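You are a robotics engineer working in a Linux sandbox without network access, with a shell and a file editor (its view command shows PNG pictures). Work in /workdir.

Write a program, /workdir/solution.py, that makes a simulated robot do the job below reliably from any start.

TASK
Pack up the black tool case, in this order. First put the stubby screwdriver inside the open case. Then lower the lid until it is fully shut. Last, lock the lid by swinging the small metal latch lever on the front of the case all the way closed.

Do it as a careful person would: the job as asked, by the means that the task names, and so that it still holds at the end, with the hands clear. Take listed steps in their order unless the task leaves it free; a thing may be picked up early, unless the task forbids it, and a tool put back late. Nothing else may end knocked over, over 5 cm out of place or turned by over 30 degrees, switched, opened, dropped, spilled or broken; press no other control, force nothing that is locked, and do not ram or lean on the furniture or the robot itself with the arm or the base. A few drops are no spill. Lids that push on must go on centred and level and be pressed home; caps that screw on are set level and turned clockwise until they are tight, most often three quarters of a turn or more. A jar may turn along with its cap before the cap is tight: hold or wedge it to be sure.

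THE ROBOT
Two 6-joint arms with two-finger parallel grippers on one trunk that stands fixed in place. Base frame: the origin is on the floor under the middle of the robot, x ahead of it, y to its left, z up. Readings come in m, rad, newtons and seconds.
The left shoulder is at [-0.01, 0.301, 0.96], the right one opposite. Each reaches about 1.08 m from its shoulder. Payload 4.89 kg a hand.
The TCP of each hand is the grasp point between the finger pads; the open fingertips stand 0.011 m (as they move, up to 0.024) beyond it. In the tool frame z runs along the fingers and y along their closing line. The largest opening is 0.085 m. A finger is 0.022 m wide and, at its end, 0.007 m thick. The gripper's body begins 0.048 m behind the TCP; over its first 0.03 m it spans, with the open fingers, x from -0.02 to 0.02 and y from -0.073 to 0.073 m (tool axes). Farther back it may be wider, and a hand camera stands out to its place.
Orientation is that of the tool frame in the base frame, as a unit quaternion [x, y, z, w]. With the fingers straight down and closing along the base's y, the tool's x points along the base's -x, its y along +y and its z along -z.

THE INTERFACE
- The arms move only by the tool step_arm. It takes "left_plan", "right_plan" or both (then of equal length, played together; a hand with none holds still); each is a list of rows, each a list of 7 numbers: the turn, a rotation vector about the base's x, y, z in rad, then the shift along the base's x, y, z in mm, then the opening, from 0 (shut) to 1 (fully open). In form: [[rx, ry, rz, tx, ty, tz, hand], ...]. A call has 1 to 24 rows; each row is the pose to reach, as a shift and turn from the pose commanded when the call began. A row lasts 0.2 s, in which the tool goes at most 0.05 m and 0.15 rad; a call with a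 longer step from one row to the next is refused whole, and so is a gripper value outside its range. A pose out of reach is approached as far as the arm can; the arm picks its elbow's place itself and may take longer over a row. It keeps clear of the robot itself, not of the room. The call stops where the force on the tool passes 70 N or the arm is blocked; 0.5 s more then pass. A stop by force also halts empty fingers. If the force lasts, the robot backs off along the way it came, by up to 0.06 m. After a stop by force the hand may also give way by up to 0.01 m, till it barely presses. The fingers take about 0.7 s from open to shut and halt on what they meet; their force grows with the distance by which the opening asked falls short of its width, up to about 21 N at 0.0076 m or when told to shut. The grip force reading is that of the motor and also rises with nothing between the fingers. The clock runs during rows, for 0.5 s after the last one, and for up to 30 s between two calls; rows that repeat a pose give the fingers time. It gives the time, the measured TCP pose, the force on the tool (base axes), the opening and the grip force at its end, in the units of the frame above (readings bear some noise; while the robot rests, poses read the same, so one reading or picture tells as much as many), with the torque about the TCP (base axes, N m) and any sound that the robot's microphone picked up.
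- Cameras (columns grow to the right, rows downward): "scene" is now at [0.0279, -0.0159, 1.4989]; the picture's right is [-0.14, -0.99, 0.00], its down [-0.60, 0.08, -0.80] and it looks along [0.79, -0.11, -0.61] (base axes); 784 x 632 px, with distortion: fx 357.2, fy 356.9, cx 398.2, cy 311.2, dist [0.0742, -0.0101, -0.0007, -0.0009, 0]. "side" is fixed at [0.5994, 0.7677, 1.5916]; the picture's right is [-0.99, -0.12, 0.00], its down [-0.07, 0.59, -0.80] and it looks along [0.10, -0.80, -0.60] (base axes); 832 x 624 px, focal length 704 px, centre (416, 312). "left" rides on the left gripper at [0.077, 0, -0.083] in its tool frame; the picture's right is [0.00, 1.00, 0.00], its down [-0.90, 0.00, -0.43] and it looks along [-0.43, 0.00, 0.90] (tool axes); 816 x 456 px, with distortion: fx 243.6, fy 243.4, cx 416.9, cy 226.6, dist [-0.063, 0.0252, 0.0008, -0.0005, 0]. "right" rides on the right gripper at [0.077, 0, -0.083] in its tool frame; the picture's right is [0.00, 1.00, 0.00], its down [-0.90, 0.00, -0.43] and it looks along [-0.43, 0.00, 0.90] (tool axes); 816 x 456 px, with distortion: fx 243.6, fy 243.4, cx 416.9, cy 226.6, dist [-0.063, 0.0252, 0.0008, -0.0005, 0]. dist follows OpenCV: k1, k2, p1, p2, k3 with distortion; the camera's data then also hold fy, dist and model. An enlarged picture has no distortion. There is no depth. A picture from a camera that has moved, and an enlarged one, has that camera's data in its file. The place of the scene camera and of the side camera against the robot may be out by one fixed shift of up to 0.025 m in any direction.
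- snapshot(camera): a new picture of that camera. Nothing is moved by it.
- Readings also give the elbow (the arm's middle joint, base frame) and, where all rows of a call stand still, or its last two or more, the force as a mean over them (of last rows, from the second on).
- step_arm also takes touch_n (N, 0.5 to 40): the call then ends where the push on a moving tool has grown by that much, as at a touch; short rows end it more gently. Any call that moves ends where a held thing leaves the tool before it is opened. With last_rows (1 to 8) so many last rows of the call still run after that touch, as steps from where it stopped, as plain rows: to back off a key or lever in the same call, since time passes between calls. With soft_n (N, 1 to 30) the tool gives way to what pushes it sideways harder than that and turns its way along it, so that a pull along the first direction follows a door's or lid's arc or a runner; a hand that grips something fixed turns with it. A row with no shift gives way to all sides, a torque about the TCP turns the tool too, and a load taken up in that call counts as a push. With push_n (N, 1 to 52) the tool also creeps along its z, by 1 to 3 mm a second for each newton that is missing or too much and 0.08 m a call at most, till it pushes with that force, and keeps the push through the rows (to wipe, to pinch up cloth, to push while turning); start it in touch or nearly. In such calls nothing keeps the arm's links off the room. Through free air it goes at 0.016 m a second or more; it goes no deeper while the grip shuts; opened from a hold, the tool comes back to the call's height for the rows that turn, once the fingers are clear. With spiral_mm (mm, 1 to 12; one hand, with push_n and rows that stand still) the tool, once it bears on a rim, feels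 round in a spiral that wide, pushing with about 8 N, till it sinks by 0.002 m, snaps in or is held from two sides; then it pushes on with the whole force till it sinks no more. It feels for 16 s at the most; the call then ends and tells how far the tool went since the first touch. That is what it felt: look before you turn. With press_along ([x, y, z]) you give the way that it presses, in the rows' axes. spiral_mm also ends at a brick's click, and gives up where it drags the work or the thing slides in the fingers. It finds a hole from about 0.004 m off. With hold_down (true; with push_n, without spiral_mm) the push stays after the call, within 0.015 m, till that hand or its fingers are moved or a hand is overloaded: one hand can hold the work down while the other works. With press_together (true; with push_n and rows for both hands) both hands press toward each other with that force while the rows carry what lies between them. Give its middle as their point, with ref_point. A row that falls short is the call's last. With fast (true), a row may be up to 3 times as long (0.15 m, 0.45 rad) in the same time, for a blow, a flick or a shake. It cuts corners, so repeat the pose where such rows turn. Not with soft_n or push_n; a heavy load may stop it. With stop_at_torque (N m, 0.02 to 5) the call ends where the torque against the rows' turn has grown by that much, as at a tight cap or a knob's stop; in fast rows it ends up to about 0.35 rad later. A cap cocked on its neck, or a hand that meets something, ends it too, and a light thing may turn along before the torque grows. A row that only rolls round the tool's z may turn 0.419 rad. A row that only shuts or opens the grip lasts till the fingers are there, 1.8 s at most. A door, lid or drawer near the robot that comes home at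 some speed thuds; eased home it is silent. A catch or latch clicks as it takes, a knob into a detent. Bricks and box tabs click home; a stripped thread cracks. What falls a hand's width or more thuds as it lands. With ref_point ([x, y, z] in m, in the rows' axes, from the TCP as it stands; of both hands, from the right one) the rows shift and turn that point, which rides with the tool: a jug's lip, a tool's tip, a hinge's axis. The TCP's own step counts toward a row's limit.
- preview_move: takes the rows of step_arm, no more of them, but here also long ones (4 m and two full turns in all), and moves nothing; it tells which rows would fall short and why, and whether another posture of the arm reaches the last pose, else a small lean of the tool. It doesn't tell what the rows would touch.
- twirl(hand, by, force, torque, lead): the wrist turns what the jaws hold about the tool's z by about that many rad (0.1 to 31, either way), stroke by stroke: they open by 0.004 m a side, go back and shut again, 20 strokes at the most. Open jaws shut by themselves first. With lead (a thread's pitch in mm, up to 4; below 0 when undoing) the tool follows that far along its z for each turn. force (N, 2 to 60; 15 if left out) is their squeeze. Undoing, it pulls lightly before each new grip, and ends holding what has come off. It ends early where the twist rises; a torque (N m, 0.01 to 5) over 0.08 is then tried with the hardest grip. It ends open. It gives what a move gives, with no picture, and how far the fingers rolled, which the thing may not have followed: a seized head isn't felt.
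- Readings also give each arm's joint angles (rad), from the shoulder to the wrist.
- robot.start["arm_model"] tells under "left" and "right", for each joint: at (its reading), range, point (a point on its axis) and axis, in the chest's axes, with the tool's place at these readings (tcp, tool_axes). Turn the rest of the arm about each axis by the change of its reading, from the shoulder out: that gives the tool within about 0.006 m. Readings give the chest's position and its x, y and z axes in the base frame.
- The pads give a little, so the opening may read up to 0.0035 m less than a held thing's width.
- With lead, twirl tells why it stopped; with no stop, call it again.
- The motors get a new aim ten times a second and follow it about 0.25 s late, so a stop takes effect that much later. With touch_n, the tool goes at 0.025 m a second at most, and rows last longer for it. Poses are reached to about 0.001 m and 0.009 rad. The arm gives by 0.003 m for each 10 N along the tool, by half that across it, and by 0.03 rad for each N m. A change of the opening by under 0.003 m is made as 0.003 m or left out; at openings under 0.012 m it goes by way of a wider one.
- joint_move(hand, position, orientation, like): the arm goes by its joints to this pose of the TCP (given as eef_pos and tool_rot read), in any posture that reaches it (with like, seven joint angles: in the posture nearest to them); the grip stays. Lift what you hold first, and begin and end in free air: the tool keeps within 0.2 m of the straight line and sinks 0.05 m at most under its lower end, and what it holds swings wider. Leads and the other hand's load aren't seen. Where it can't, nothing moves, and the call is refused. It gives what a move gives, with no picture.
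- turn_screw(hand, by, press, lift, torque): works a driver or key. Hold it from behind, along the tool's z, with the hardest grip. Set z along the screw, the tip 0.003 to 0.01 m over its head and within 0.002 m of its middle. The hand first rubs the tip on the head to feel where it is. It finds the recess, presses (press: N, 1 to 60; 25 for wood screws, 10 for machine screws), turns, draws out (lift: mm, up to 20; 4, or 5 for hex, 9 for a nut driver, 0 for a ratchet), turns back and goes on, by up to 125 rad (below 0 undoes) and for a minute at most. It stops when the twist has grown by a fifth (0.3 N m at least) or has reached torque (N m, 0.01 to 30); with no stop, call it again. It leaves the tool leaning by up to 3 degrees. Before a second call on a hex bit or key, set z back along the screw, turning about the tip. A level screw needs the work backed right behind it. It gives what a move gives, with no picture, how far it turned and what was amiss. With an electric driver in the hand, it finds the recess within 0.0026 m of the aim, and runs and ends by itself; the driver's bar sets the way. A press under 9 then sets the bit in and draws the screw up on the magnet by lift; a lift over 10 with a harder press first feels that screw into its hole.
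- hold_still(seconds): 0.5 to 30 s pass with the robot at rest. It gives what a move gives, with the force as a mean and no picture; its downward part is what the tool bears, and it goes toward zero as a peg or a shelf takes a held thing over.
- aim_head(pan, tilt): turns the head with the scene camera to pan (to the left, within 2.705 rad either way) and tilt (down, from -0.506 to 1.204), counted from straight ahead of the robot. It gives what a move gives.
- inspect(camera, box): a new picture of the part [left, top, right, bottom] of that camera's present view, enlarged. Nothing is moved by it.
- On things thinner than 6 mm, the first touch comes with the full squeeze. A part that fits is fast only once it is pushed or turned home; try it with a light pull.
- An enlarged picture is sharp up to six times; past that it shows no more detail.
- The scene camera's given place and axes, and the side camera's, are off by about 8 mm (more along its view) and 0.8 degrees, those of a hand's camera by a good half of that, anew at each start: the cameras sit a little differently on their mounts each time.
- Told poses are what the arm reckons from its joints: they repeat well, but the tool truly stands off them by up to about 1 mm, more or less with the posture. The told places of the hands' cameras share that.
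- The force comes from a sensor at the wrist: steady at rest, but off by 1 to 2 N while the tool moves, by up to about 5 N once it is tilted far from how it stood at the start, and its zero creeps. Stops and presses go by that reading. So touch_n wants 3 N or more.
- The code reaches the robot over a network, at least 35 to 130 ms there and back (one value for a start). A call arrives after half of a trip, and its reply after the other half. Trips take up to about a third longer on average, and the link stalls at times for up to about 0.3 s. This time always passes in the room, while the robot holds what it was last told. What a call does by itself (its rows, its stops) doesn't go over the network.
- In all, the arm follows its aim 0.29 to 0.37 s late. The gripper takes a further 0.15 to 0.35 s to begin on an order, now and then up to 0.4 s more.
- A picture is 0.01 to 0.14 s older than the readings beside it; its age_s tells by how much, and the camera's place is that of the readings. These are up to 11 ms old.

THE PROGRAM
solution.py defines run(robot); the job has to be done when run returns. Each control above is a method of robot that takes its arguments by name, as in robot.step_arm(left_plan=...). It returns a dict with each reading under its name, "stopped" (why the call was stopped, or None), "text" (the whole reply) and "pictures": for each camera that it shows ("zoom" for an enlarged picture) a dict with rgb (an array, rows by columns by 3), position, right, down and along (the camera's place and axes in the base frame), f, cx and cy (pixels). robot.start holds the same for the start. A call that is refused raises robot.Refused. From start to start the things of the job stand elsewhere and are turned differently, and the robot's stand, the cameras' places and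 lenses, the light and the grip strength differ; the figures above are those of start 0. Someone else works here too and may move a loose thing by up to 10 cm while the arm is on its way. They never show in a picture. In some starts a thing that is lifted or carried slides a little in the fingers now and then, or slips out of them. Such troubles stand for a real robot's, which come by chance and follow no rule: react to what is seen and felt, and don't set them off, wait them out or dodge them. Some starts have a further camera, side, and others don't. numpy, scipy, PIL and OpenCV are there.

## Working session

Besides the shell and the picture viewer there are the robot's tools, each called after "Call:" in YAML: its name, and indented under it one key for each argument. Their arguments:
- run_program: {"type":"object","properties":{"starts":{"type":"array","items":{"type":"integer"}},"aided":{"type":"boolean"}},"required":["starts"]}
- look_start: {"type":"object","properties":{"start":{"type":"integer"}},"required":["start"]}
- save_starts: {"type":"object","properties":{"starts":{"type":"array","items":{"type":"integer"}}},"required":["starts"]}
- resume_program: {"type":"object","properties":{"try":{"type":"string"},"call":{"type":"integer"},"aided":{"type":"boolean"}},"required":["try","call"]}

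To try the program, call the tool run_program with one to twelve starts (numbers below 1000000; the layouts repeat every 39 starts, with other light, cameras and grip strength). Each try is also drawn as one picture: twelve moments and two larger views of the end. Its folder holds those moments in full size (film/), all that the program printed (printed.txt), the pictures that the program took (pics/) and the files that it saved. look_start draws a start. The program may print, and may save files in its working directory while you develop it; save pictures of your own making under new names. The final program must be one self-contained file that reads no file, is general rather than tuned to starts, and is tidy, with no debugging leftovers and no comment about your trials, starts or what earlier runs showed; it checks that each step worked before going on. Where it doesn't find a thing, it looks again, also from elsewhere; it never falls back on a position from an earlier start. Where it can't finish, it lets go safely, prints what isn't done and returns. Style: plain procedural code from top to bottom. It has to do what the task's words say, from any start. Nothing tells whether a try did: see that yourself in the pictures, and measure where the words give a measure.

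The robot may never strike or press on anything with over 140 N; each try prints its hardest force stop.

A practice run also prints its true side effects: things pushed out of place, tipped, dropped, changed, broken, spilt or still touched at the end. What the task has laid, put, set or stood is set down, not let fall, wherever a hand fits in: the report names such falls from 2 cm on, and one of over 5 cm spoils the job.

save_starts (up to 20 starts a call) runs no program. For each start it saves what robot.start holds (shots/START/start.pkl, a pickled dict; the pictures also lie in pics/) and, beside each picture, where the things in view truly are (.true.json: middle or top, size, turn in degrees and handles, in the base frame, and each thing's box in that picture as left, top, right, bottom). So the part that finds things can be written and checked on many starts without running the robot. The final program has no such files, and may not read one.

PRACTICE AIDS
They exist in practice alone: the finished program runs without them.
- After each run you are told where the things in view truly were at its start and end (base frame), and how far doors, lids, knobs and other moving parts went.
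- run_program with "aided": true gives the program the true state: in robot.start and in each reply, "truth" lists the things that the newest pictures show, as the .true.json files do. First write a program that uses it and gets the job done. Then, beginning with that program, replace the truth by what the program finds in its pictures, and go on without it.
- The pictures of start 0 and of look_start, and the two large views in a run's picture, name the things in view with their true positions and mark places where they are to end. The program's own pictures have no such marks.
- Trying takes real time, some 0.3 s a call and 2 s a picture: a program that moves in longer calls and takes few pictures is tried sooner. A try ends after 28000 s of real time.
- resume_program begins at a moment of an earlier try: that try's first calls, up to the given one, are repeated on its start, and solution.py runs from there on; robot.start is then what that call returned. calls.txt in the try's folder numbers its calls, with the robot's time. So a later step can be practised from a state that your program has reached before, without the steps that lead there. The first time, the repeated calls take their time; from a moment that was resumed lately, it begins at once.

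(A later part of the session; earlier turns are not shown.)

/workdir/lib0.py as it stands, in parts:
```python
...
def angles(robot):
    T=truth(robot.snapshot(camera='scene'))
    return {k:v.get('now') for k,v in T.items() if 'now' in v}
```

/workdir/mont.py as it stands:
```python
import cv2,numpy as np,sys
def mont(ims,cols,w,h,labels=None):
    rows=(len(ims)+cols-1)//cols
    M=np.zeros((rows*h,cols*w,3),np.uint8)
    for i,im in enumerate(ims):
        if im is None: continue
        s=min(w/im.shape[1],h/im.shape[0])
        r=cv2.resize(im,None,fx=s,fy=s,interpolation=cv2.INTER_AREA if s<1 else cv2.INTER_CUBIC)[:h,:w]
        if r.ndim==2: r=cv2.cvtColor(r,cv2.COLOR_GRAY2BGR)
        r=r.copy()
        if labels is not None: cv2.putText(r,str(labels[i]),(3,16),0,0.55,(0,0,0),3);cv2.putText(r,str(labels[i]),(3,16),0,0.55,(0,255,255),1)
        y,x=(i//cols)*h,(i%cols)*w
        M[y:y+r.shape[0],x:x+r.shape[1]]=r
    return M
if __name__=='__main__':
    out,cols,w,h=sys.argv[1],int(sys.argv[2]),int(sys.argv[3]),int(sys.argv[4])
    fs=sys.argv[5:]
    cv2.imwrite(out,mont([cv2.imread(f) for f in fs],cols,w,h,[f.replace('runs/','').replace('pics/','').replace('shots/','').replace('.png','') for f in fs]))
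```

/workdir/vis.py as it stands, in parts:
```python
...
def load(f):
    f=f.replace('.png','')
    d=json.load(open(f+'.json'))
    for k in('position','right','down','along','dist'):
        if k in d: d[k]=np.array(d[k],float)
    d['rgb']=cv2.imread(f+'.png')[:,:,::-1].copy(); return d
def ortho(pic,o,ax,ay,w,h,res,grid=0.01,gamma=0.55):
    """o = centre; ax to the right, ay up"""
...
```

View /workdir/v/a.png

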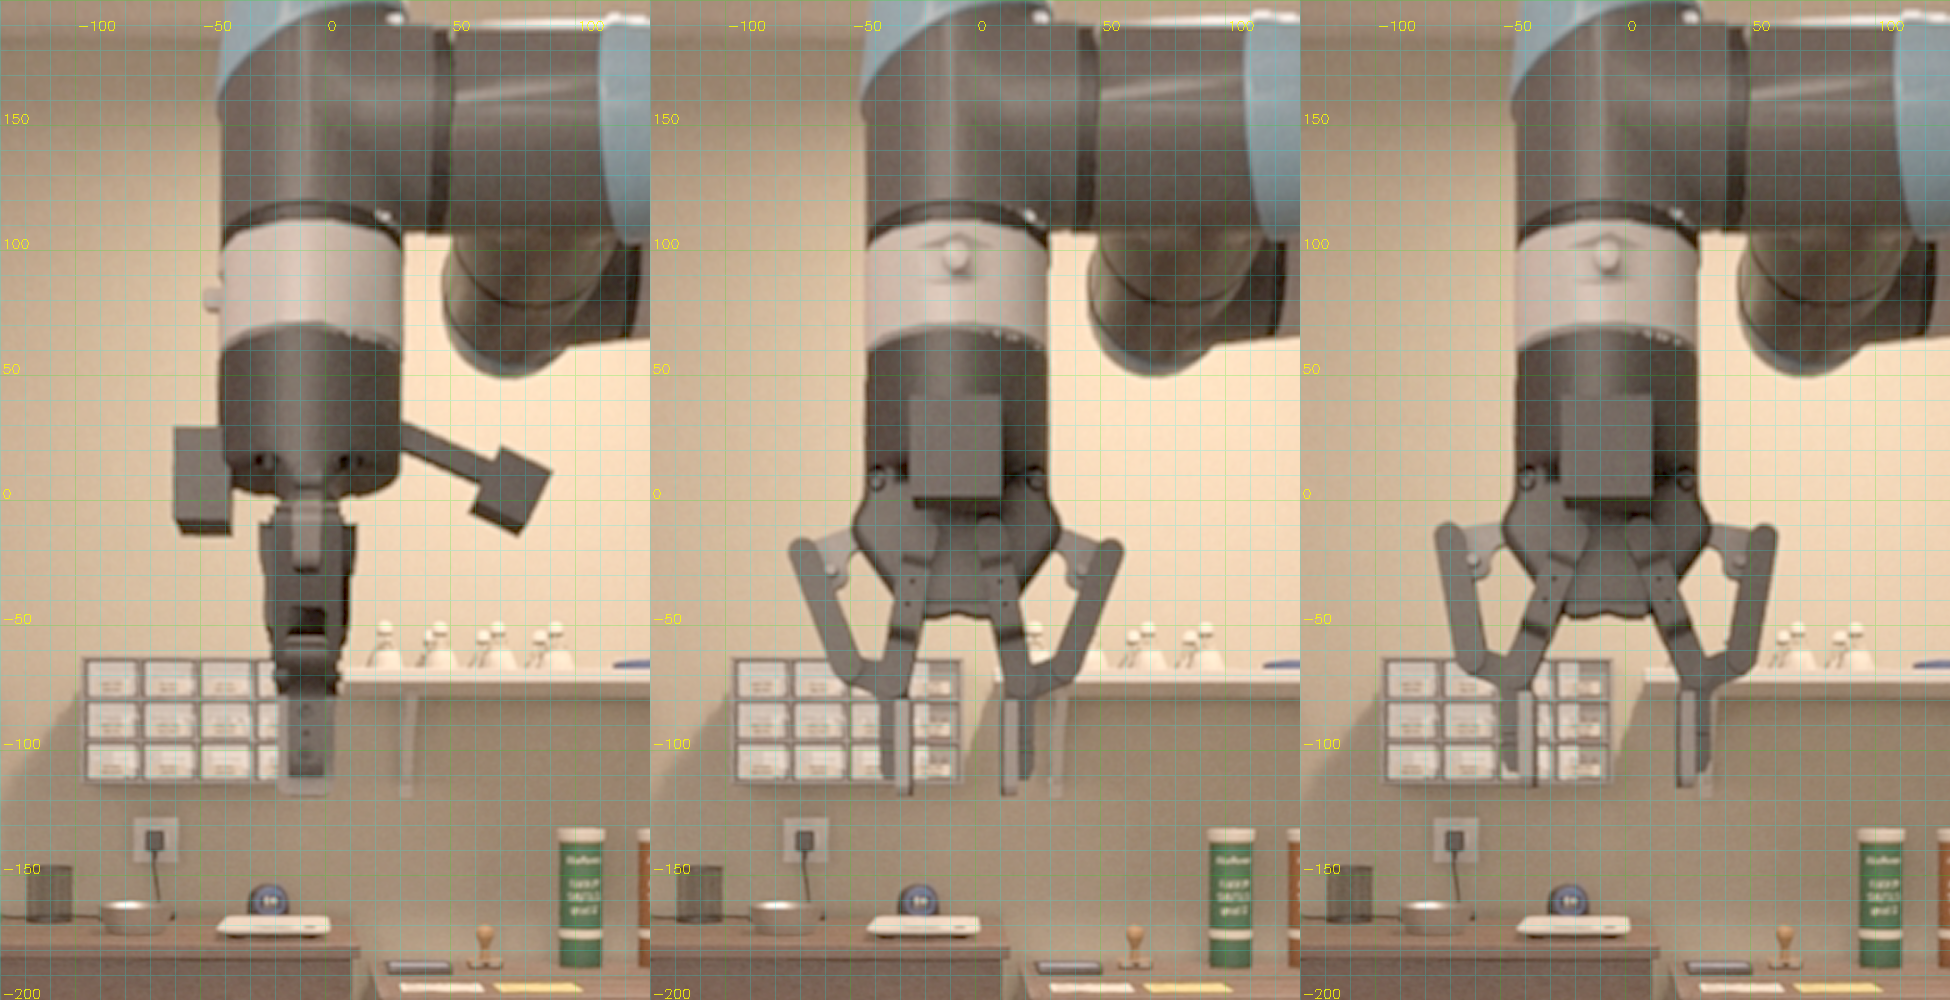

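```bash
cd /workdir; head -c 3600 runs/006_start0/printed.txt; python3 mont.py v/a.png 3 650 480 runs/006_start0/pics/*zoom*.png runs/006_start0/pics/00[4-8]_right.png
```

```text
move left [0.55 0.25 1.15] err [ 0.4  0.5 -0.5] 0.2 F [-2.2, 1.8, -2.5] w 0.0851 [-0.379, -0.258, 0.0, 2.349, 2.841, 0.564, -0.74] []
move right [ 0.977 -0.162  1.172] err [-0.5  0.4  0.3] 0.3 F [-1.5, 0.3, 1.4] w 0.0239 [0.176, 0.801, 0.0, 0.984, 2.964, 1.737, -1.506] []
move right [ 1.051 -0.162  1.142] err [ 0.1 -0.2  0.2] 0.4 F [-1.6, -0.3, 1.2] w 0.0239 [0.157, 1.051, 0.0, 0.602, 2.84, 1.716, -1.508] []
move right [ 1.051 -0.162  1.142] err [ 0.4 -0.2 -1.2] 0.4 F [-1.4, 0.0, 1.1] w 0.008 [0.159, 1.051, 0.0, 0.597, 2.826, 1.719, -1.506] []
grip 13.3 [1.0511, -0.1622, 1.1412] F [-1.4, 0.0, 1.1] M [0.24, 0.25, -0.08] w 0.008 21.0 {'stopped': None}
{'tool case lid': 80.1, 'tool case latch': 80.0}
65 16.1 [0.9848, -0.1622, 1.1264] F [-1.9, 0.3, 1.3] M [0.28, 0.3, -0.02] w 0.008 21.0 {'stopped': None}
{'tool case lid': 65.1, 'tool case latch': 80.0}
50 18.6 [0.9255, -0.1621, 1.0955] F [-2.1, -0.1, 2.2] M [0.28, 0.07, 0.1] w 0.008 20.4 {'stopped': None}
{'tool case lid': 50.3, 'tool case latch': 80.0}
35 21.1 [0.8755, -0.1621, 1.0489] F [-2.2, -0.5, 2.0] M [0.21, 0.15, 0.12] w 0.0076 20.5 {'stopped': None}
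{'tool case lid': 35.1, 'tool case latch': 80.0}
20 23.7 [0.8395, -0.1622, 0.9911] F [-2.7, 0.0, 1.7] M [0.09, 0.16, 0.06] w 0.0076 20.8 {'stopped': None}
{'tool case lid': 19.9, 'tool case latch': 80.0}
6 26.2 [0.8212, -0.1621, 0.9308] F [-2.4, 0.0, 1.4] M [0.01, 0.17, -0.01] w 0.0076 21.3 {'stopped': None}
{'tool case lid': 5.8, 'tool case latch': 80.0}
STOP stopped in row 19 (right hand): the force on the tool changed by as much as was asked; the commanded pose now lies on the row's line, as far along as the tool got
shut 30.9 [0.8183, -0.162, 0.9047] F [-1.5, 0.6, 2.0] M [-0.05, 0.13, -0.08] w 0.0076 20.9 {'stopped': "stopped in row 19 (right hand): the force on the tool changed by as much as was asked; the commanded pose now lies on the row's line, as far along as the tool got", 'stopped in row 19 (right hand)': "the force on the tool changed by as much as was asked; the commanded pose now lies on the row's line, as far along as the tool got"}
{'tool case lid': -0.0, 'tool case latch': 80.0}
open 33.1 [0.8183, -0.1621, 0.9048] F [-1.5, 0.1, 1.3] M [0.04, 0.24, -0.03] w 0.0243 0.1 {'stopped': None}
move right [ 0.744 -0.162  0.935] err [-1.  -0.6 -0.1] 0.4 F [-1.4, 0.2, 1.1] w 0.0243 [0.251, 0.73, 0.0, 1.915, 3.824, 1.801, -1.477] []
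{'tool case lid': -0.0, 'tool case latch': 80.0}
move right [ 0.744 -0.162  0.935] err [ 0.6  0.2 -0.4] 0.6 F [-1.0, 0.0, 1.4] w 0.0243 [0.253, 0.726, 0.0, 1.911, 3.805, 1.801, 0.103] []
move right [ 0.755 -0.325  0.839] err [-0.3 -0.1  0.5] 0.4 F [-1.7, 0.2, 1.1] w 0.0 [-0.084, 0.916, 0.0, 2.004, 4.109, 1.494, -0.037] []
move right [ 0.815 -0.325  0.839] err [ 0.2  0.  -0.3] 0.2 F [-1.7, -0.1, 1.4] w 0.0 [-0.075, 0.958, 0.0, 1.826, 3.969, 1.501, -0.026] []
move right [ 0.815 -0.324  0.847] err [0.4 0.6 0.2] 0.2 F [-1.2, 0.1, 1.5] w 0.0 [-0.072, 0.941, 0.0, 1.831, 3.955, 1.504, -0.024] []
80 46.0 [0.8157, -0.3234, 0.8469] F [-1.2, 0.1, 1.5] M [0.04, 0.31, -0.03] w 0.0 14.7 {'stopped': None}
{'tool case lid': -0.0, 'tool case latch': 80.0}
move right [ 0.815 -0.325  0.855] err [ 0.  -0.2 -0.3] 0.2 F [-2.0, 0.5, -0.9] w 0.0 [-0.075, 0.923, 0.0, 1.838, 3.944, 1.501, -0.026] []
70 48.6 [0.8153, -0.3255, 0.8542] F [-2.0, 0.5, -0.9] M [-0.02, 0.22, -0.05] w 0.0 14.5 {'stopped': None}
{'tool case lid': -0.0, 'tool case latch': 68.0}
move right [ 0.815 -0.326  0.864] err [-0.3  0.4  0.7] 0.4 F [-1.5, -0.3, -0.7] w 0.0 [-0.073, 0.899, 0.0, 1.845, 3.927, 1.506, -0.035] []
55 51.5 [0.815, -0.3255, 0.8643] F [-1.
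```

View /workdir/v/a.png

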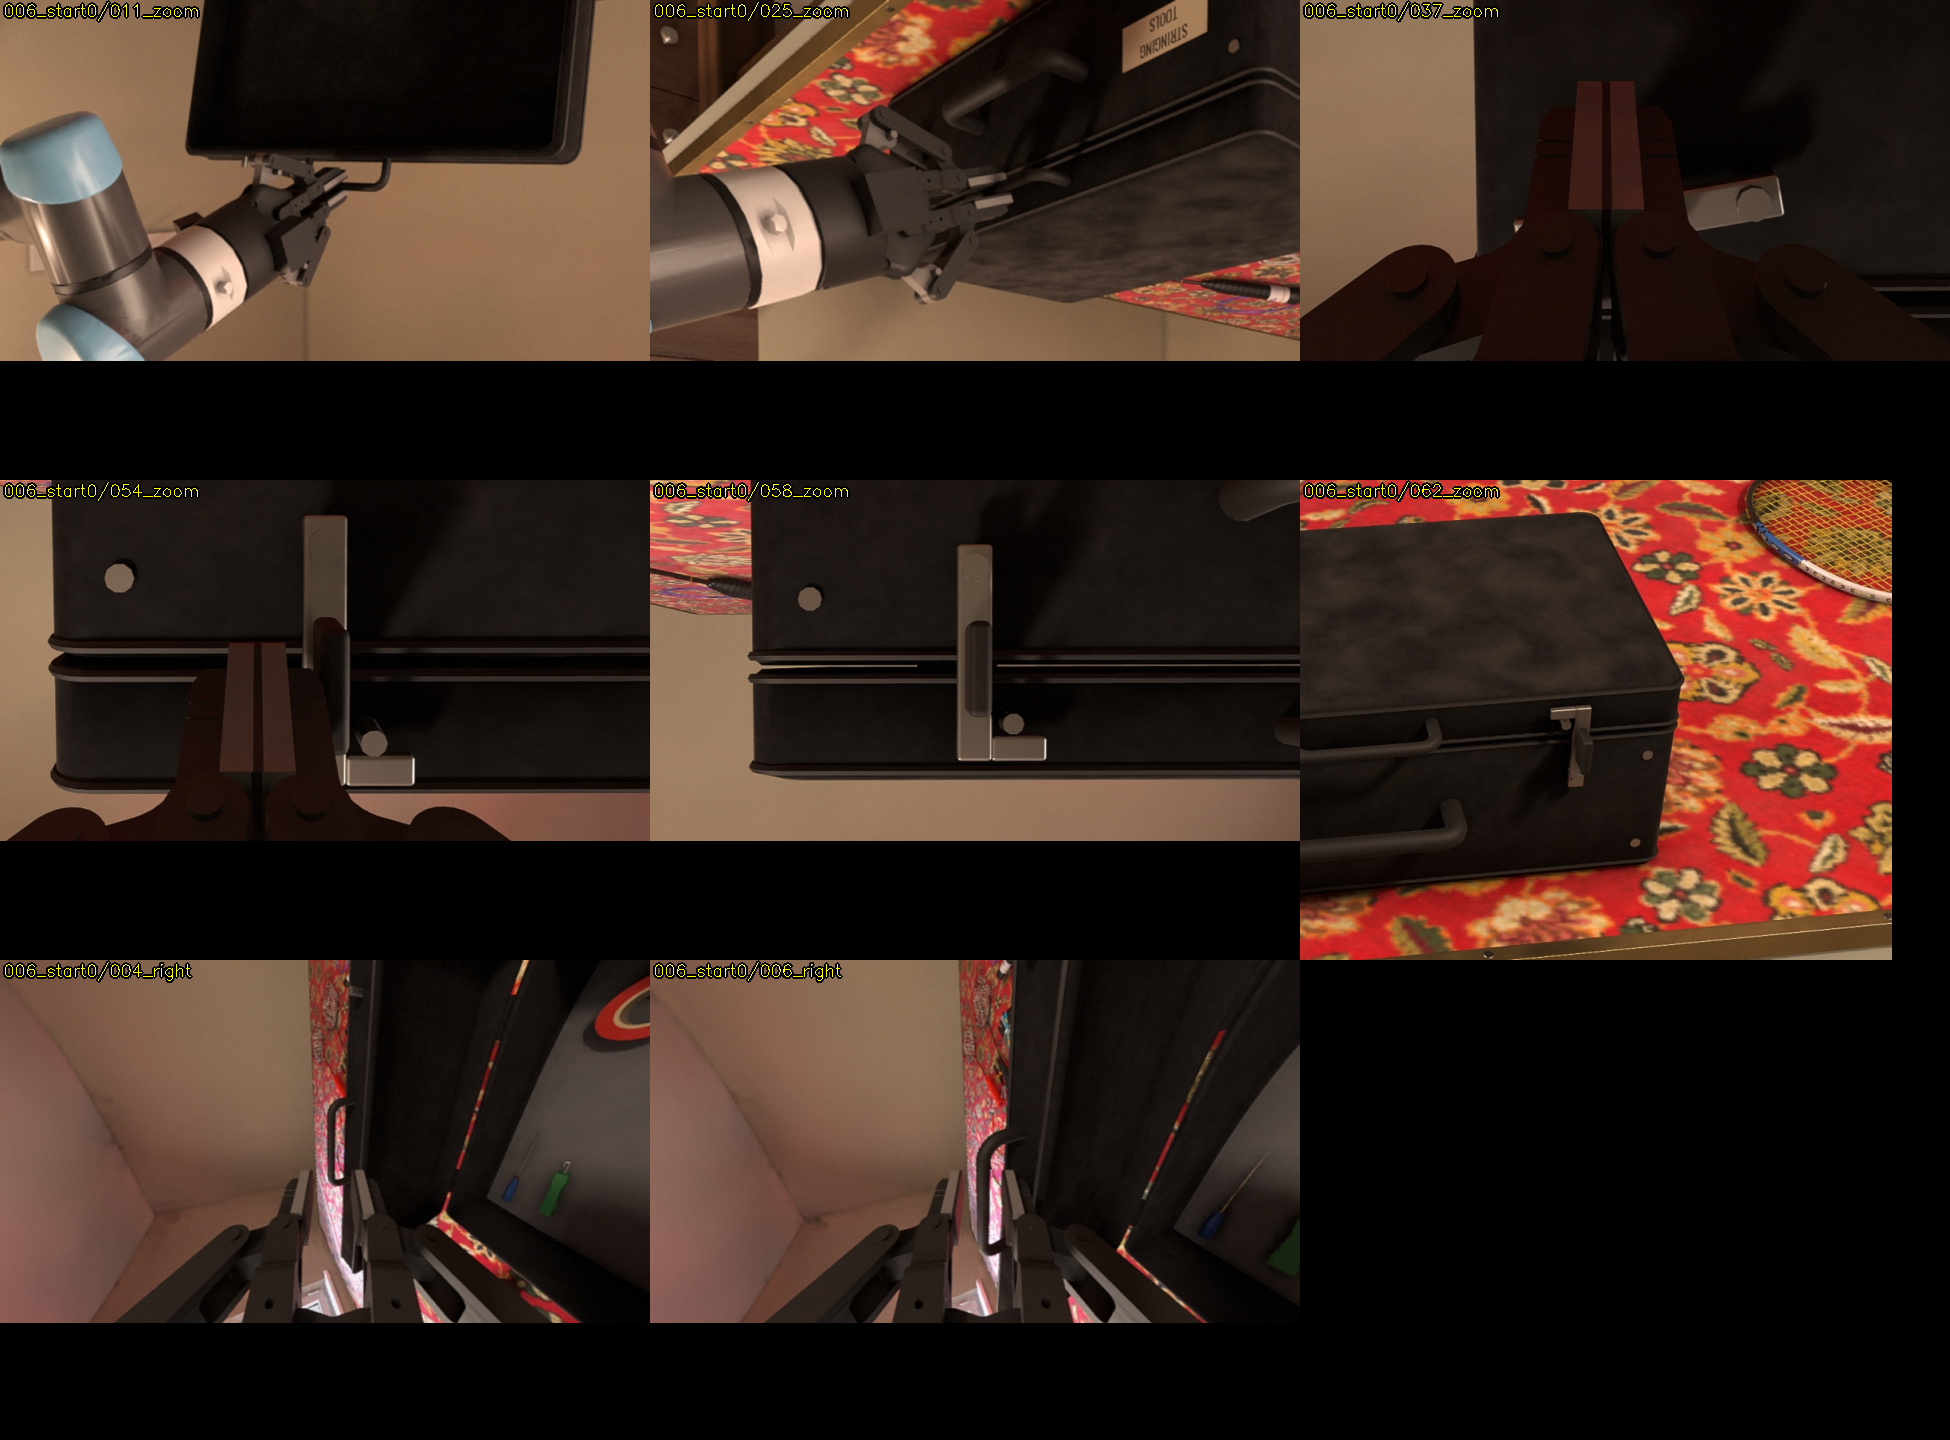

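```bash
cd /workdir; python3 - <<'E'
from vis import *
a=ortho(load('runs/004_start1/pics/029_right'),[.77,-.15,.88],[0,-1,0],[1,0,0],.5,.36,.0005)
b=ortho(load('runs/004_start1/pics/014_right'),[.655,-.15,.86],[0,-1,0],[0,0,1],.5,.36,.0005)
c=ortho(load('runs/006_start0/pics/058_zoom'),[.848,-.291,.852],[0,-1,0],[0,0,1],.2,.144,.0002)
d=ortho(load('runs/004_start1/pics/036_zoom'),[.75,.2,.776],[0,-1,0],[1,0,0],.2,.144,.0002)
cv2.imwrite('v/a.png',mont([a,b,c,d],2,980,706))
E
```

```text
(no output)
```

View /workdir/v/a.png

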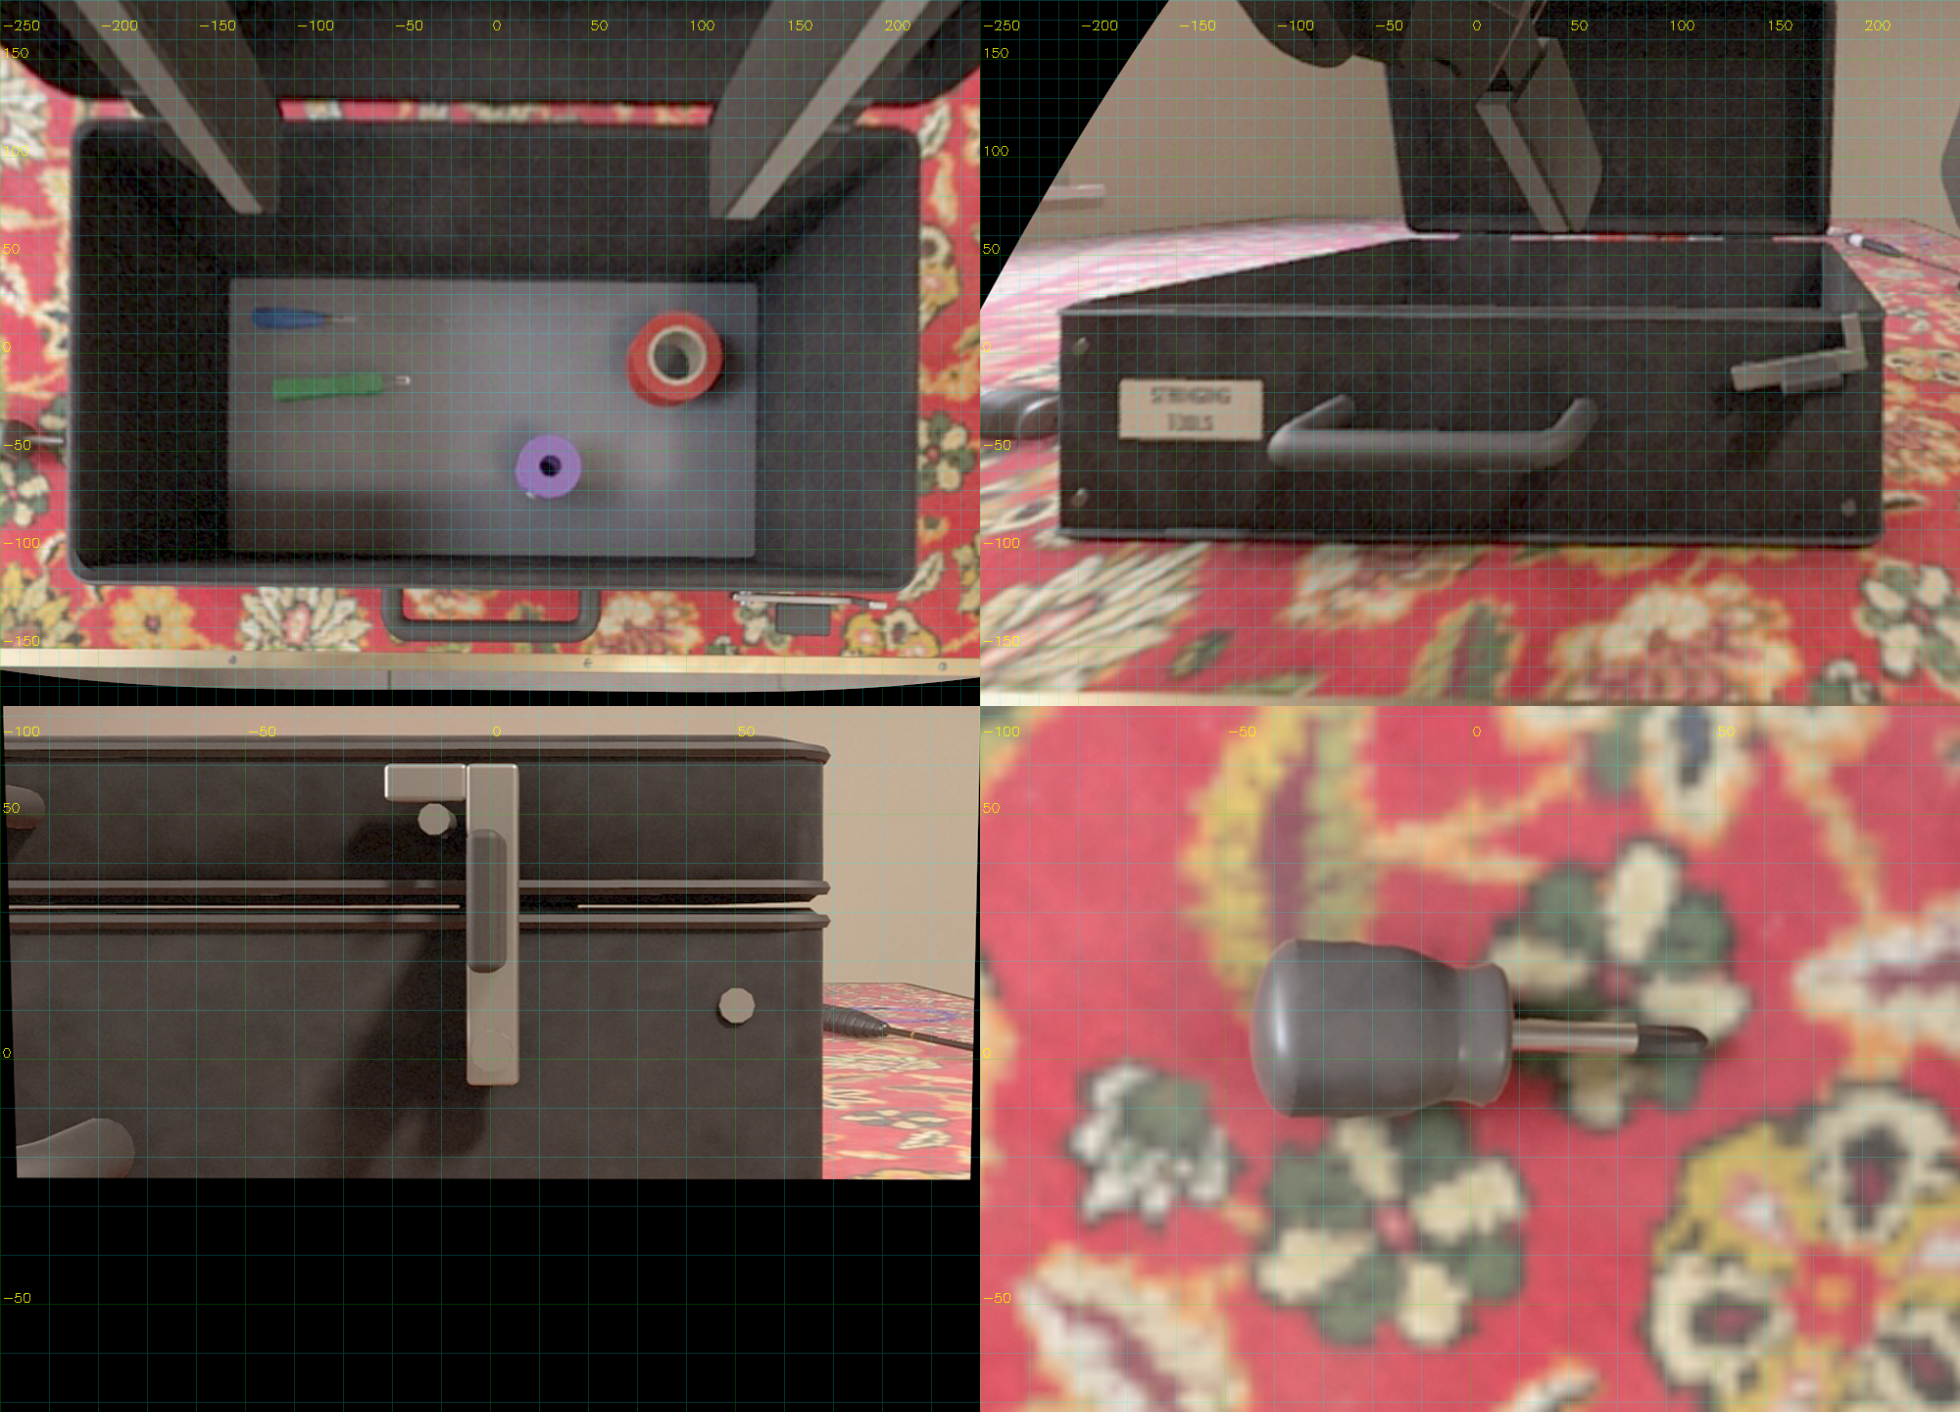

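```bash
cd /workdir; mkdir -p parts; cat > parts/a_geometry.py <<'E'
"""Pack the tool case: lay the stubby screwdriver in it, lower the lid, swing the latch shut."""
import cv2
import numpy as np
from scipy import ndimage
from scipy.optimize import least_squares, minimize
from scipy.spatial.transform import Rotation

X, Y, Z = np.eye(3)

# The robot, in m. The left arm mirrors the right one.
SIDE = {"left": 1, "right": -1}
RIGHT_ARM_BASE = np.array([0.06, -0.42, 0.96])
ARM_STRETCH = (0.22, 0.811)  # usable distance from the shoulder to the end of the forearm
WRIST_OFFSET, WRIST_LINK, TOOL_LENGTH = 0.134, 0.1, 0.242
ROLL_LIMIT = 2.98
FULL_OPENING = 0.085
HAND_CAMERA = np.array([0.077, 0.0, -0.083])
FINGERS_DOWN = np.diag([-1.0, 1.0, -1.0])

# The case. Its frame lies on the table under its middle, x to the hinge, z up.
# A case pose is [x, y, z, yaw, lid angle]. The lid's frame lies in the hinge.
HINGE = np.array([0.117, 0.0, 0.120])
FLOOR = np.array([0.107, 0.202, 0.008])  # half depth, half width, height
BODY_BOX = np.array([[-0.116, -0.211, 0.0], [0.116, 0.211, 0.120]])
WALL_BOXES = np.array([
    [[-0.117, -0.212, 0.0], [-0.107, 0.212, 0.120]], [[0.107, -0.212, 0.0], [0.117, 0.212, 0.120]],
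    [[-0.117, -0.212, 0.0], [0.117, -0.202, 0.120]], [[-0.117, 0.202, 0.0], [0.117, 0.212, 0.120]]])
FITTING_BOXES = np.array([  # carrying handle, latch
    [[-0.160, -0.072, 0.062], [-0.115, 0.072, 0.082]], [[-0.146, -0.205, 0.084], [-0.115, -0.134, 0.128]]])
LID_BOXES = np.array([  # shell, handle
    [[-0.233, -0.211, 0.002], [-0.001, 0.211, 0.033]], [[-0.263, -0.052, 0.016], [-0.232, 0.052, 0.024]]])
LID_BAR = np.array([-0.2584, 0.0, 0.020])
LATCH_PIVOT = np.array([-0.122, -0.141, 0.092])
LATCH_OPEN = np.radians(80)
LATCH_TAB_RADIUS = 0.030

# The screwdriver. A screwdriver pose is [x, y, z, yaw]: the thick part of the grip, and the way to the tip.
GRIP_HEIGHT = 0.0165
GRIP_PROFILE = np.array([  # place along the axis, radius
    [-0.0215, 0.004], [-0.0195, 0.012], [-0.0165, 0.0155], [-0.012, 0.0175], [0.000, 0.0175], [0.008, 0.017],
    [0.015, 0.0155], [0.021, 0.0135], [0.027, 0.014], [0.030, 0.012], [0.0315, 0.006]])
SHAFT = (0.033, 0.073)


# ---------------------------------------------------------------- geometry

def unit(v):
    return v / np.linalg.norm(v, axis=-1, keepdims=True)


def turn(axis, angle):
    """Rotation matrix, or a stack of them for an array of angles."""
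    return Rotation.from_rotvec(np.multiply.outer(angle, axis)).as_matrix()


def frame(z, x):
    """Axes with z as given and x as near as it can be to the one given."""
    z = unit(z)
    y = unit(np.cross(z, x))
    return np.stack([np.cross(y, z), y, z], axis=-1)


def grid(*values):
    """All combinations of the values, one to a row."""
    return np.stack(np.meshgrid(*values, indexing="ij"), axis=-1).reshape(-1, len(values))


def from_case(case, points):
    return points @ turn(Z, case[3]).T + case[:3]


def to_case(case, points):
    return (points - case[:3]) @ turn(Z, case[3])


def from_lid(case, points):
    return from_case(case, points @ turn(Y, case[4]).T + HINGE)


def to_lid(case, points):
    return (to_case(case, points) - HINGE) @ turn(Y, case[4])


def box_distance(points, boxes):
    """Distance of each point from the nearest of some axis-parallel boxes."""
    return np.min([np.linalg.norm(points - np.clip(points, low, high), axis=-1) for low, high in boxes], axis=0)


def rays_hit(eye, points, boxes, as_far_as=np.inf):
    """Whether the ray from the eye (0) through each point (1) meets one of the boxes."""
    hit = np.zeros(points.shape[:-1], bool)
    for low, high in boxes:
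        a, b = (low - eye) / (points - eye + 1e-12), (high - eye) / (points - eye + 1e-12)
        enter, leave = np.minimum(a, b).max(axis=-1), np.maximum(a, b).min(axis=-1)
        hit |= (enter < leave) & (leave > 0) & (enter < as_far_as)
    return hit


# ---------------------------------------------------------------- the arm's reach and bulk

def arm_posture(hand, p, R):
    """For tool poses: the arm's stretch, the wrist's bend and roll, and the places of the wrist's joints."""
    mirror = np.array([1.0, -SIDE[hand], 1.0])
    x, z = R[..., 0] * mirror, R[..., 2] * mirror
    outer = p * mirror - TOOL_LENGTH * z - RIGHT_ARM_BASE
    across = np.minimum(WRIST_OFFSET / np.hypot(outer[..., 0], outer[..., 1]), 1.0)
    pan = np.arctan2(outer[..., 1], outer[..., 0]) - np.arcsin(across)
    normal = np.stack([-np.sin(pan), np.cos(pan), np.zeros_like(pan)], axis=-1)
    link = unit(np.cross(z, normal))
    middle = outer - WRIST_LINK * link
    inner = middle - WRIST_OFFSET * normal
    return {"stretch": np.linalg.norm(inner, axis=-1),
            "bend": np.arcsin(np.sum(z * normal, axis=-1)),
            "roll": np.arctan2(np.sum(np.cross(z, x) * link, axis=-1), -np.sum(x * link, axis=-1)),
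            "wrist": (np.stack([outer, middle, inner], axis=-2) + RIGHT_ARM_BASE) * mirror}


def reachable(hand, p, R, spare=0.0):
    posture = arm_posture(hand, p, R)
    return ((posture["stretch"] > ARM_STRETCH[0] + spare) & (posture["stretch"] < ARM_STRETCH[1] - spare)
            & (np.abs(posture["roll"]) < ROLL_LIMIT) & (np.abs(posture["bend"]) < 1.15))


def fingertip(width):
    """How far the fingertips stand beyond the TCP at this opening."""
    return np.sqrt(0.05715 ** 2 - (width / 2 - 0.0053) ** 2) - 0.0324


def hand_spheres(width):
    """The hand from the fingertips to the wrist as spheres [x, y, z, radius] in the tool frame."""
    half, tip = width / 2, fingertip(width)
    finger = [[x, half + 0.004, tip - 0.004, 0.005] for x in (-0.007, 0.007)]
    finger += [[0, half + 0.005, tip - 0.016, 0.011], [0, half + 0.004, tip - 0.034, 0.013],
               [0, half + 0.017, tip - 0.054, 0.015], [0, 0.038 + 0.65 * half, -0.055, 0.014],
               [0, 0.054 + 0.25 * half, -0.080, 0.012]]
    body = [[0, 0, -0.062, 0.022], [0.082, 0, -0.099, 0.020], [0.053, 0, -0.115, 0.012],
            [-0.040, 0, -0.097, 0.019], [-0.040, 0, -0.115, 0.019]]
    body += [[0, 0, z, 0.040] for z in (-0.118, -0.14, -0.165, -0.19, -0.215)]
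    return np.vstack([finger, np.array(finger) * [1, -1, 1, 1], body])


def clearance(hand, p, R, spheres, case):
    """For stacked tool poses: the gap between the case and the given tool spheres or the wrist."""
    centres = p[:, None] + np.einsum("nij,kj->nki", R, spheres[:, :3])
    wrist = arm_posture(hand, p, R)["wrist"]
    centres = np.concatenate([centres, wrist, (wrist[:, 1:] + wrist[:, :-1]) / 2], axis=1)
    radii = np.r_[spheres[:, 3], [0.06] * 3, [0.05] * 2]
    distance = np.minimum(box_distance(to_case(case, centres), np.vstack([WALL_BOXES, FITTING_BOXES])),
                          box_distance(to_lid(case, centres), LID_BOXES))
    return (distance - radii).min(axis=1)


def way_between(hand, start, end, step=0.04):
    """Poses along a straight line, the wrist rolling the way that keeps it within its range."""
    (p0, R0), (p1, R1) = start, end
    roll0, roll1 = arm_posture(hand, p0, R0)["roll"], arm_posture(hand, p1, R1)["roll"]
    count = max(1, int(np.ceil(np.linalg.norm(p1 - p0) / step)))
    while True:
        p, z = np.linspace(p0, p1, count + 1), np.linspace(R0[:, 2], R1[:, 2], count + 1)
        R = frame(z, -X + 0.3 * Z)
        missing = np.linspace(roll0, roll1, count + 1) - arm_posture(hand, p, R)["roll"]
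        R = R @ turn(Z, -SIDE[hand] * missing)
        if Rotation.from_matrix(R[1:] @ R[:-1].transpose(0, 2, 1)).magnitude().max() < 0.125:
            return p[1:], R[1:]
        count += 1


def viewpoint(hand, target, distance, azimuth, elevation, roll, case):
    """The tool pose that aims the hand camera past the fingers at a target, as near to the wish as the arm gets.

    Angles are in degrees; the azimuth counts from the robot's side of the target toward the left.
    """
    options = grid(np.arange(-80, 81, 5), np.arange(10, 86, 5), distance * np.array([0.85, 1.0, 1.15, 1.3]))
    az, el = np.radians(options[:, 0]), np.radians(options[:, 1])
    sight = np.stack([np.cos(el) * np.cos(az), -np.cos(el) * np.sin(az), -np.sin(el)], axis=-1)
    R = frame(sight, -X - Z) @ turn(Z, np.radians(roll)) @ turn(Y, np.radians(12))
    p = target - options[:, 2:] * sight - R @ HAND_CAMERA
    cost = (np.hypot((options[:, 0] - azimuth) * np.cos(el), options[:, 1] - elevation)
            + 50 * np.abs(options[:, 2] / distance - 1))
    cost += 1000 * ~reachable(hand, p, R, spare=0.02)
    cost += 2000 * (clearance(hand, p, R, hand_spheres(FULL_OPENING), case) < 0.04)
    best = np.argmin(cost)
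    return p[best], R[best]


E
cat > t1.py <<'E'
import sys; sys.path.insert(0,'parts')
from a_geometry import *
import pickle
for s in (0,9):
    d=pickle.load(open(f'shots/{s}/start.pkl','rb'))
    for h in SIDE:
        p=np.array(d[h+'_eef_pos']);R=Rotation.from_quat(d[h+'_tool_rot']).as_matrix()
        a=arm_posture(h,p,R);q=d[h+'_joint angles']
        print(a['stretch'],np.sqrt(.425**2+.392**2+2*.425*.392*np.cos(q[3])),a['roll'],q[6],np.round(a['wrist'][1]-[0,0,.96],4),d['arm_model'][h]['point'][5])
for h in SIDE:
  for c in [(.77,0),(.77,-.2),(.97,-.2),(.97,0)]:
    case=np.array([*c,.76,0,1.4]); last=(np.array([.45,.55*SIDE[h],1.25]),FINGERS_DOWN)
    for az,el,ro in [(40,30,0),(20,70,-90),(0,40,90)]:
        t=from_case(case,np.array([0.02,0,.15]))
        p,R=viewpoint(h,t,.5,az*SIDE[h],el,ro*SIDE[h],case)
        v=p+R@HAND_CAMERA-t;a=arm_posture(h,p,R)
        P,RR=way_between(h,last,(p,R)); last=(p,R)
        print(h,c,np.round(p,2),np.round([np.linalg.norm(v),np.degrees(np.arctan2(v[1],-v[0])),np.degrees(np.arcsin(unit(v)[2])),a['stretch'],a['bend'],a['roll']],2),np.round(R[:,0],1),len(P),reachable(h,P,RR).all(),np.abs(RR[-1]-R).max()<1e-6)
E
python3 t1.py
```

```text
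0.6358381406280649 0.6356157042388277 0.533160638877215 0.532 [0.2945 0.1268 0.5304] [0.2944, 0.1269, 0.5305]
0.6587740711057881 0.6587594856991992 0.3105966744930714 0.311 [ 0.2429 -0.2206  0.6154] [0.243, -0.2205, 0.6155]
0.6603888297111785 0.6604446940294441 -0.6981846634613367 -0.698 [0.4471 0.5699 0.5308] [0.447, 0.5699, 0.5306]
0.6348103602281837 0.6348460740623791 0.3152211452606329 0.316 [ 0.2451 -0.2187  0.5883] [0.245, -0.2186, 0.5885]
left (0.77, 0) [0.56 0.23 1.16] [ 0.5  40.   30.    0.4   0.71 -0.28] [-0.8  0.1 -0.6] 9 True True
left (0.77, 0) [0.67 0.1  1.28] [ 0.5  20.   70.    0.69  0.26  1.7 ] [-0.2 -0.9  0.3] 15 True True
left (0.77, 0) [ 0.48 -0.06  1.17] [ 0.5   0.   40.    0.57 -0.8  -0.75] [-0.2  1.   0.1] 27 True True
left (0.77, -0.2) [0.56 0.03 1.16] [ 0.5  40.   30.    0.46  0.39  0.19] [-0.8  0.1 -0.6] 14 True True
left (0.77, -0.2) [ 0.67 -0.1   1.28] [ 0.5  20.   70.    0.77  0.14  1.98] [-0.2 -0.9  0.3] 15 True True
left (0.77, -0.2) [ 0.48 -0.26  1.17] [ 0.5  -0.   40.    0.74 -0.86 -0.52] [-0.2  1.   0.1] 28 True True
left (0.97, -0.2) [0.76 0.03 1.16] [ 0.5  40.   30.    0.61  0.46  0.12] [-0.8  0.1 -0.6] 16 True True
left (0.97, -0.2) [ 0.78 -0.06  1.23] [ 0.5  20.   55.    0.74  0.18  1.85] [-0.3 -0.9  0.3] 14 True True
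left (0.97, -0.2) [ 0.68 -0.23  1.17] [ 0.5   5.   40.    0.78 -0.72 -0.88] [-0.1  1.   0.1] 27 True True
left (0.97, 0) [0.76 0.23 1.16] [ 0.5  40.   30.    0.56  0.67 -0.2 ] [-0.8  0.1 -0.6] 12 True True
left (0.97, 0) [0.84 0.12 1.27] [ 0.5  20.   65.    0.78  0.3   1.63] [-0.2 -0.9  0.3] 14 True True
left (0.97, 0) [ 0.68 -0.06  1.17] [ 0.5   0.   40.    0.67 -0.69 -1.02] [-0.2  1.   0.1] 27 True True
right (0.77, 0) [ 0.56 -0.23  1.16] [  0.5  -40.    30.     0.4    0.71  -0.28] [-0.8 -0.1 -0.6] 9 True True
right (0.77, 0) [ 0.67 -0.1   1.28] [  0.5  -20.    70.     0.69   0.26   1.7 ] [-0.2  0.9  0.3] 15 True True
right (0.77, 0) [0.48 0.06 1.17] [ 0.5   0.   40.    0.57 -0.8  -0.75] [-0.2 -1.   0.1] 27 True True
right (0.77, -0.2) [ 0.56 -0.43  1.16] [  0.5  -40.    30.     0.45   0.86  -0.96] [-0.8 -0.1 -0.6] 8 True True
right (0.77, -0.2) [ 0.67 -0.3   1.28] [  0.5  -20.    70.     0.67   0.38   1.32] [-0.2  0.9  0.3] 16 True True
right (0.77, -0.2) [ 0.48 -0.14  1.17] [ 0.5   0.   40.    0.43 -0.64 -1.1 ] [-0.2 -1.   0.1] 26 True True
right (0.97, -0.2) [ 0.76 -0.43  1.16] [  0.5  -40.    30.     0.58   0.82  -0.61] [-0.8 -0.1 -0.6] 9 True True
right (0.97, -0.2) [ 0.84 -0.32  1.27] [  0.5  -20.    65.     0.76   0.41   1.34] [-0.2  0.9  0.3] 15 True True
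right (0.97, -0.2) [ 0.68 -0.14  1.17] [ 0.5   0.   40.    0.55 -0.5  -1.29] [-0.2 -1.   0.1] 27 True True
right (0.97, 0) [ 0.76 -0.23  1.16] [  0.5  -40.    30.     0.56   0.67  -0.2 ] [-0.8 -0.1 -0.6] 12 True True
right (0.97, 0) [ 0.84 -0.12  1.27] [  0.5  -20.    65.     0.78   0.3    1.63] [-0.2  0.9  0.3] 14 True True
right (0.97, 0) [0.68 0.06 1.17] [ 0.5   0.   40.    0.67 -0.69 -1.02] [-0.2 -1.   0.1] 27 True True
```

```bash
cd /workdir; cat > parts/b_motion.py <<'E'
# ---------------------------------------------------------------- moving

readings = {}  # the newest reply of the robot


def tool_pose(hand):
    return np.array(readings[f"{hand}_eef_pos"]), Rotation.from_quat(readings[f"{hand}_tool_rot"]).as_matrix()


def follow(robot, hand, p, R, width, **options):
    """Lead the hand through the poses with this opening. Returns why it stopped early, or None."""
    for first in range(0, len(p), 24):
        p0, R0 = tool_pose(hand)
        turns = Rotation.from_matrix(R[first:first + 24] @ R0.T).as_rotvec()
        rows = np.column_stack([turns, 1000 * (p[first:first + 24] - p0), np.full(len(turns), width / FULL_OPENING)])
        readings.update(robot.step_arm(**{f"{hand}_plan": rows.tolist()}, **options))
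        if readings["stopped"]:
            break
    return readings["stopped"]


def move(robot, hand, p, R, width, step=0.04, **options):
    return follow(robot, hand, *way_between(hand, tool_pose(hand), (p, R), step), width, **options)


E
cat > parts/dev_collect.py <<'E'
def project(picture, points):
    offset = points - picture["position"]
    depth = np.maximum(offset @ picture["along"], 1e-3)
    x, y = offset @ picture["right"] / depth, offset @ picture["down"] / depth
    return np.stack([picture["f"] * x + picture["cx"], picture["f"] * y + picture["cy"]], axis=-1)

def look(robot,camera,points):
    whole=robot.snapshot(camera=camera)['pictures'][camera]
    px=project(whole,points); h,w=whole['rgb'].shape[:2]
    lo=np.clip(px.min(0),0,[w-20,h-20]); hi=np.clip(px.max(0),lo+20,[w,h])
    z=robot.inspect(camera=camera,box=[int(a) for a in (*lo,*hi)])['pictures']['zoom']
    for a in (whole,z):
        a['camera']=camera
        if camera in SIDE: a['tool']=tool_pose(camera); a['width']=readings[camera+'_gripper_width']
    return whole,z

def run(robot):
    import pickle
    readings.update(robot.start)
    out={}
    for h in SIDE: move(robot,h,np.array([.45,.62*SIDE[h],1.25]),FINGERS_DOWN,FULL_OPENING)
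    r=robot.aim_head(pan=0.05,tilt=0.68); print(r['text'],list(r['pictures']))
    T={t['name']:t for t in robot.start['truth']}
    case=np.array([*T['tool case']['top'][:2],.76,0,np.radians(80)])
    box=from_case(case,grid([-.16,.17],[-.25,.25],[-.01,.13])); box=np.vstack([box,from_case(case,grid([.1],[-.25,.25],[.42]))])
    out['scene_case']=look(robot,'scene',box)
    out['scene_table']=look(robot,'scene',from_case(case,grid([-.2,.33],[.2,.72],[0])))
    for h in ('right','left'):
        for i,(az,el,ro) in enumerate([(40,30,0),(20,70,90),(5,40,-90)]):
            p,R=viewpoint(h,from_case(case,np.array([0.02,0,.15])),.5,az*SIDE[h],el,ro*SIDE[h],case)
            print(move(robot,h,p,R,FULL_OPENING),np.round(tool_pose(h)[0]-p,4))
            out[f'{h}_case{i}']=look(robot,h,box)
        if h=='right': move(robot,h,np.array([.45,.62*SIDE[h],1.25]),FINGERS_DOWN,FULL_OPENING)
    move(robot,'left',from_case(case,np.array([-.15,.45,.35])),FINGERS_DOWN,FULL_OPENING)
    T.update({t['name']:t for t in robot.snapshot(camera='left')['truth']})
    out['left_table']=look(robot,'left',from_case(case,grid([-.2,.33],[.2,.72],[0])))
    D=np.array(T['stubby screwdriver']['handles'][0])
    for i,(d,az,el,ro) in enumerate([(.3,20,75,0),(.2,40,70,70)]):
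        p,R=viewpoint('left',D,d,az,el,ro,case)
        print(move(robot,'left',p,R,FULL_OPENING),np.round(tool_pose('left')[0]-p,4))
        out[f'left_driver{i}']=look(robot,'left',D+grid([-.11,.11],[-.11,.11],[0]))
    out['truth']=T
    pickle.dump(out,open('data.pkl','wb'))
E
cat parts/a_geometry.py parts/b_motion.py parts/dev_collect.py > solution.py; df -h . | tail -1
```

```text
/dev/vda        252G  1.8G   80G   3% /
```

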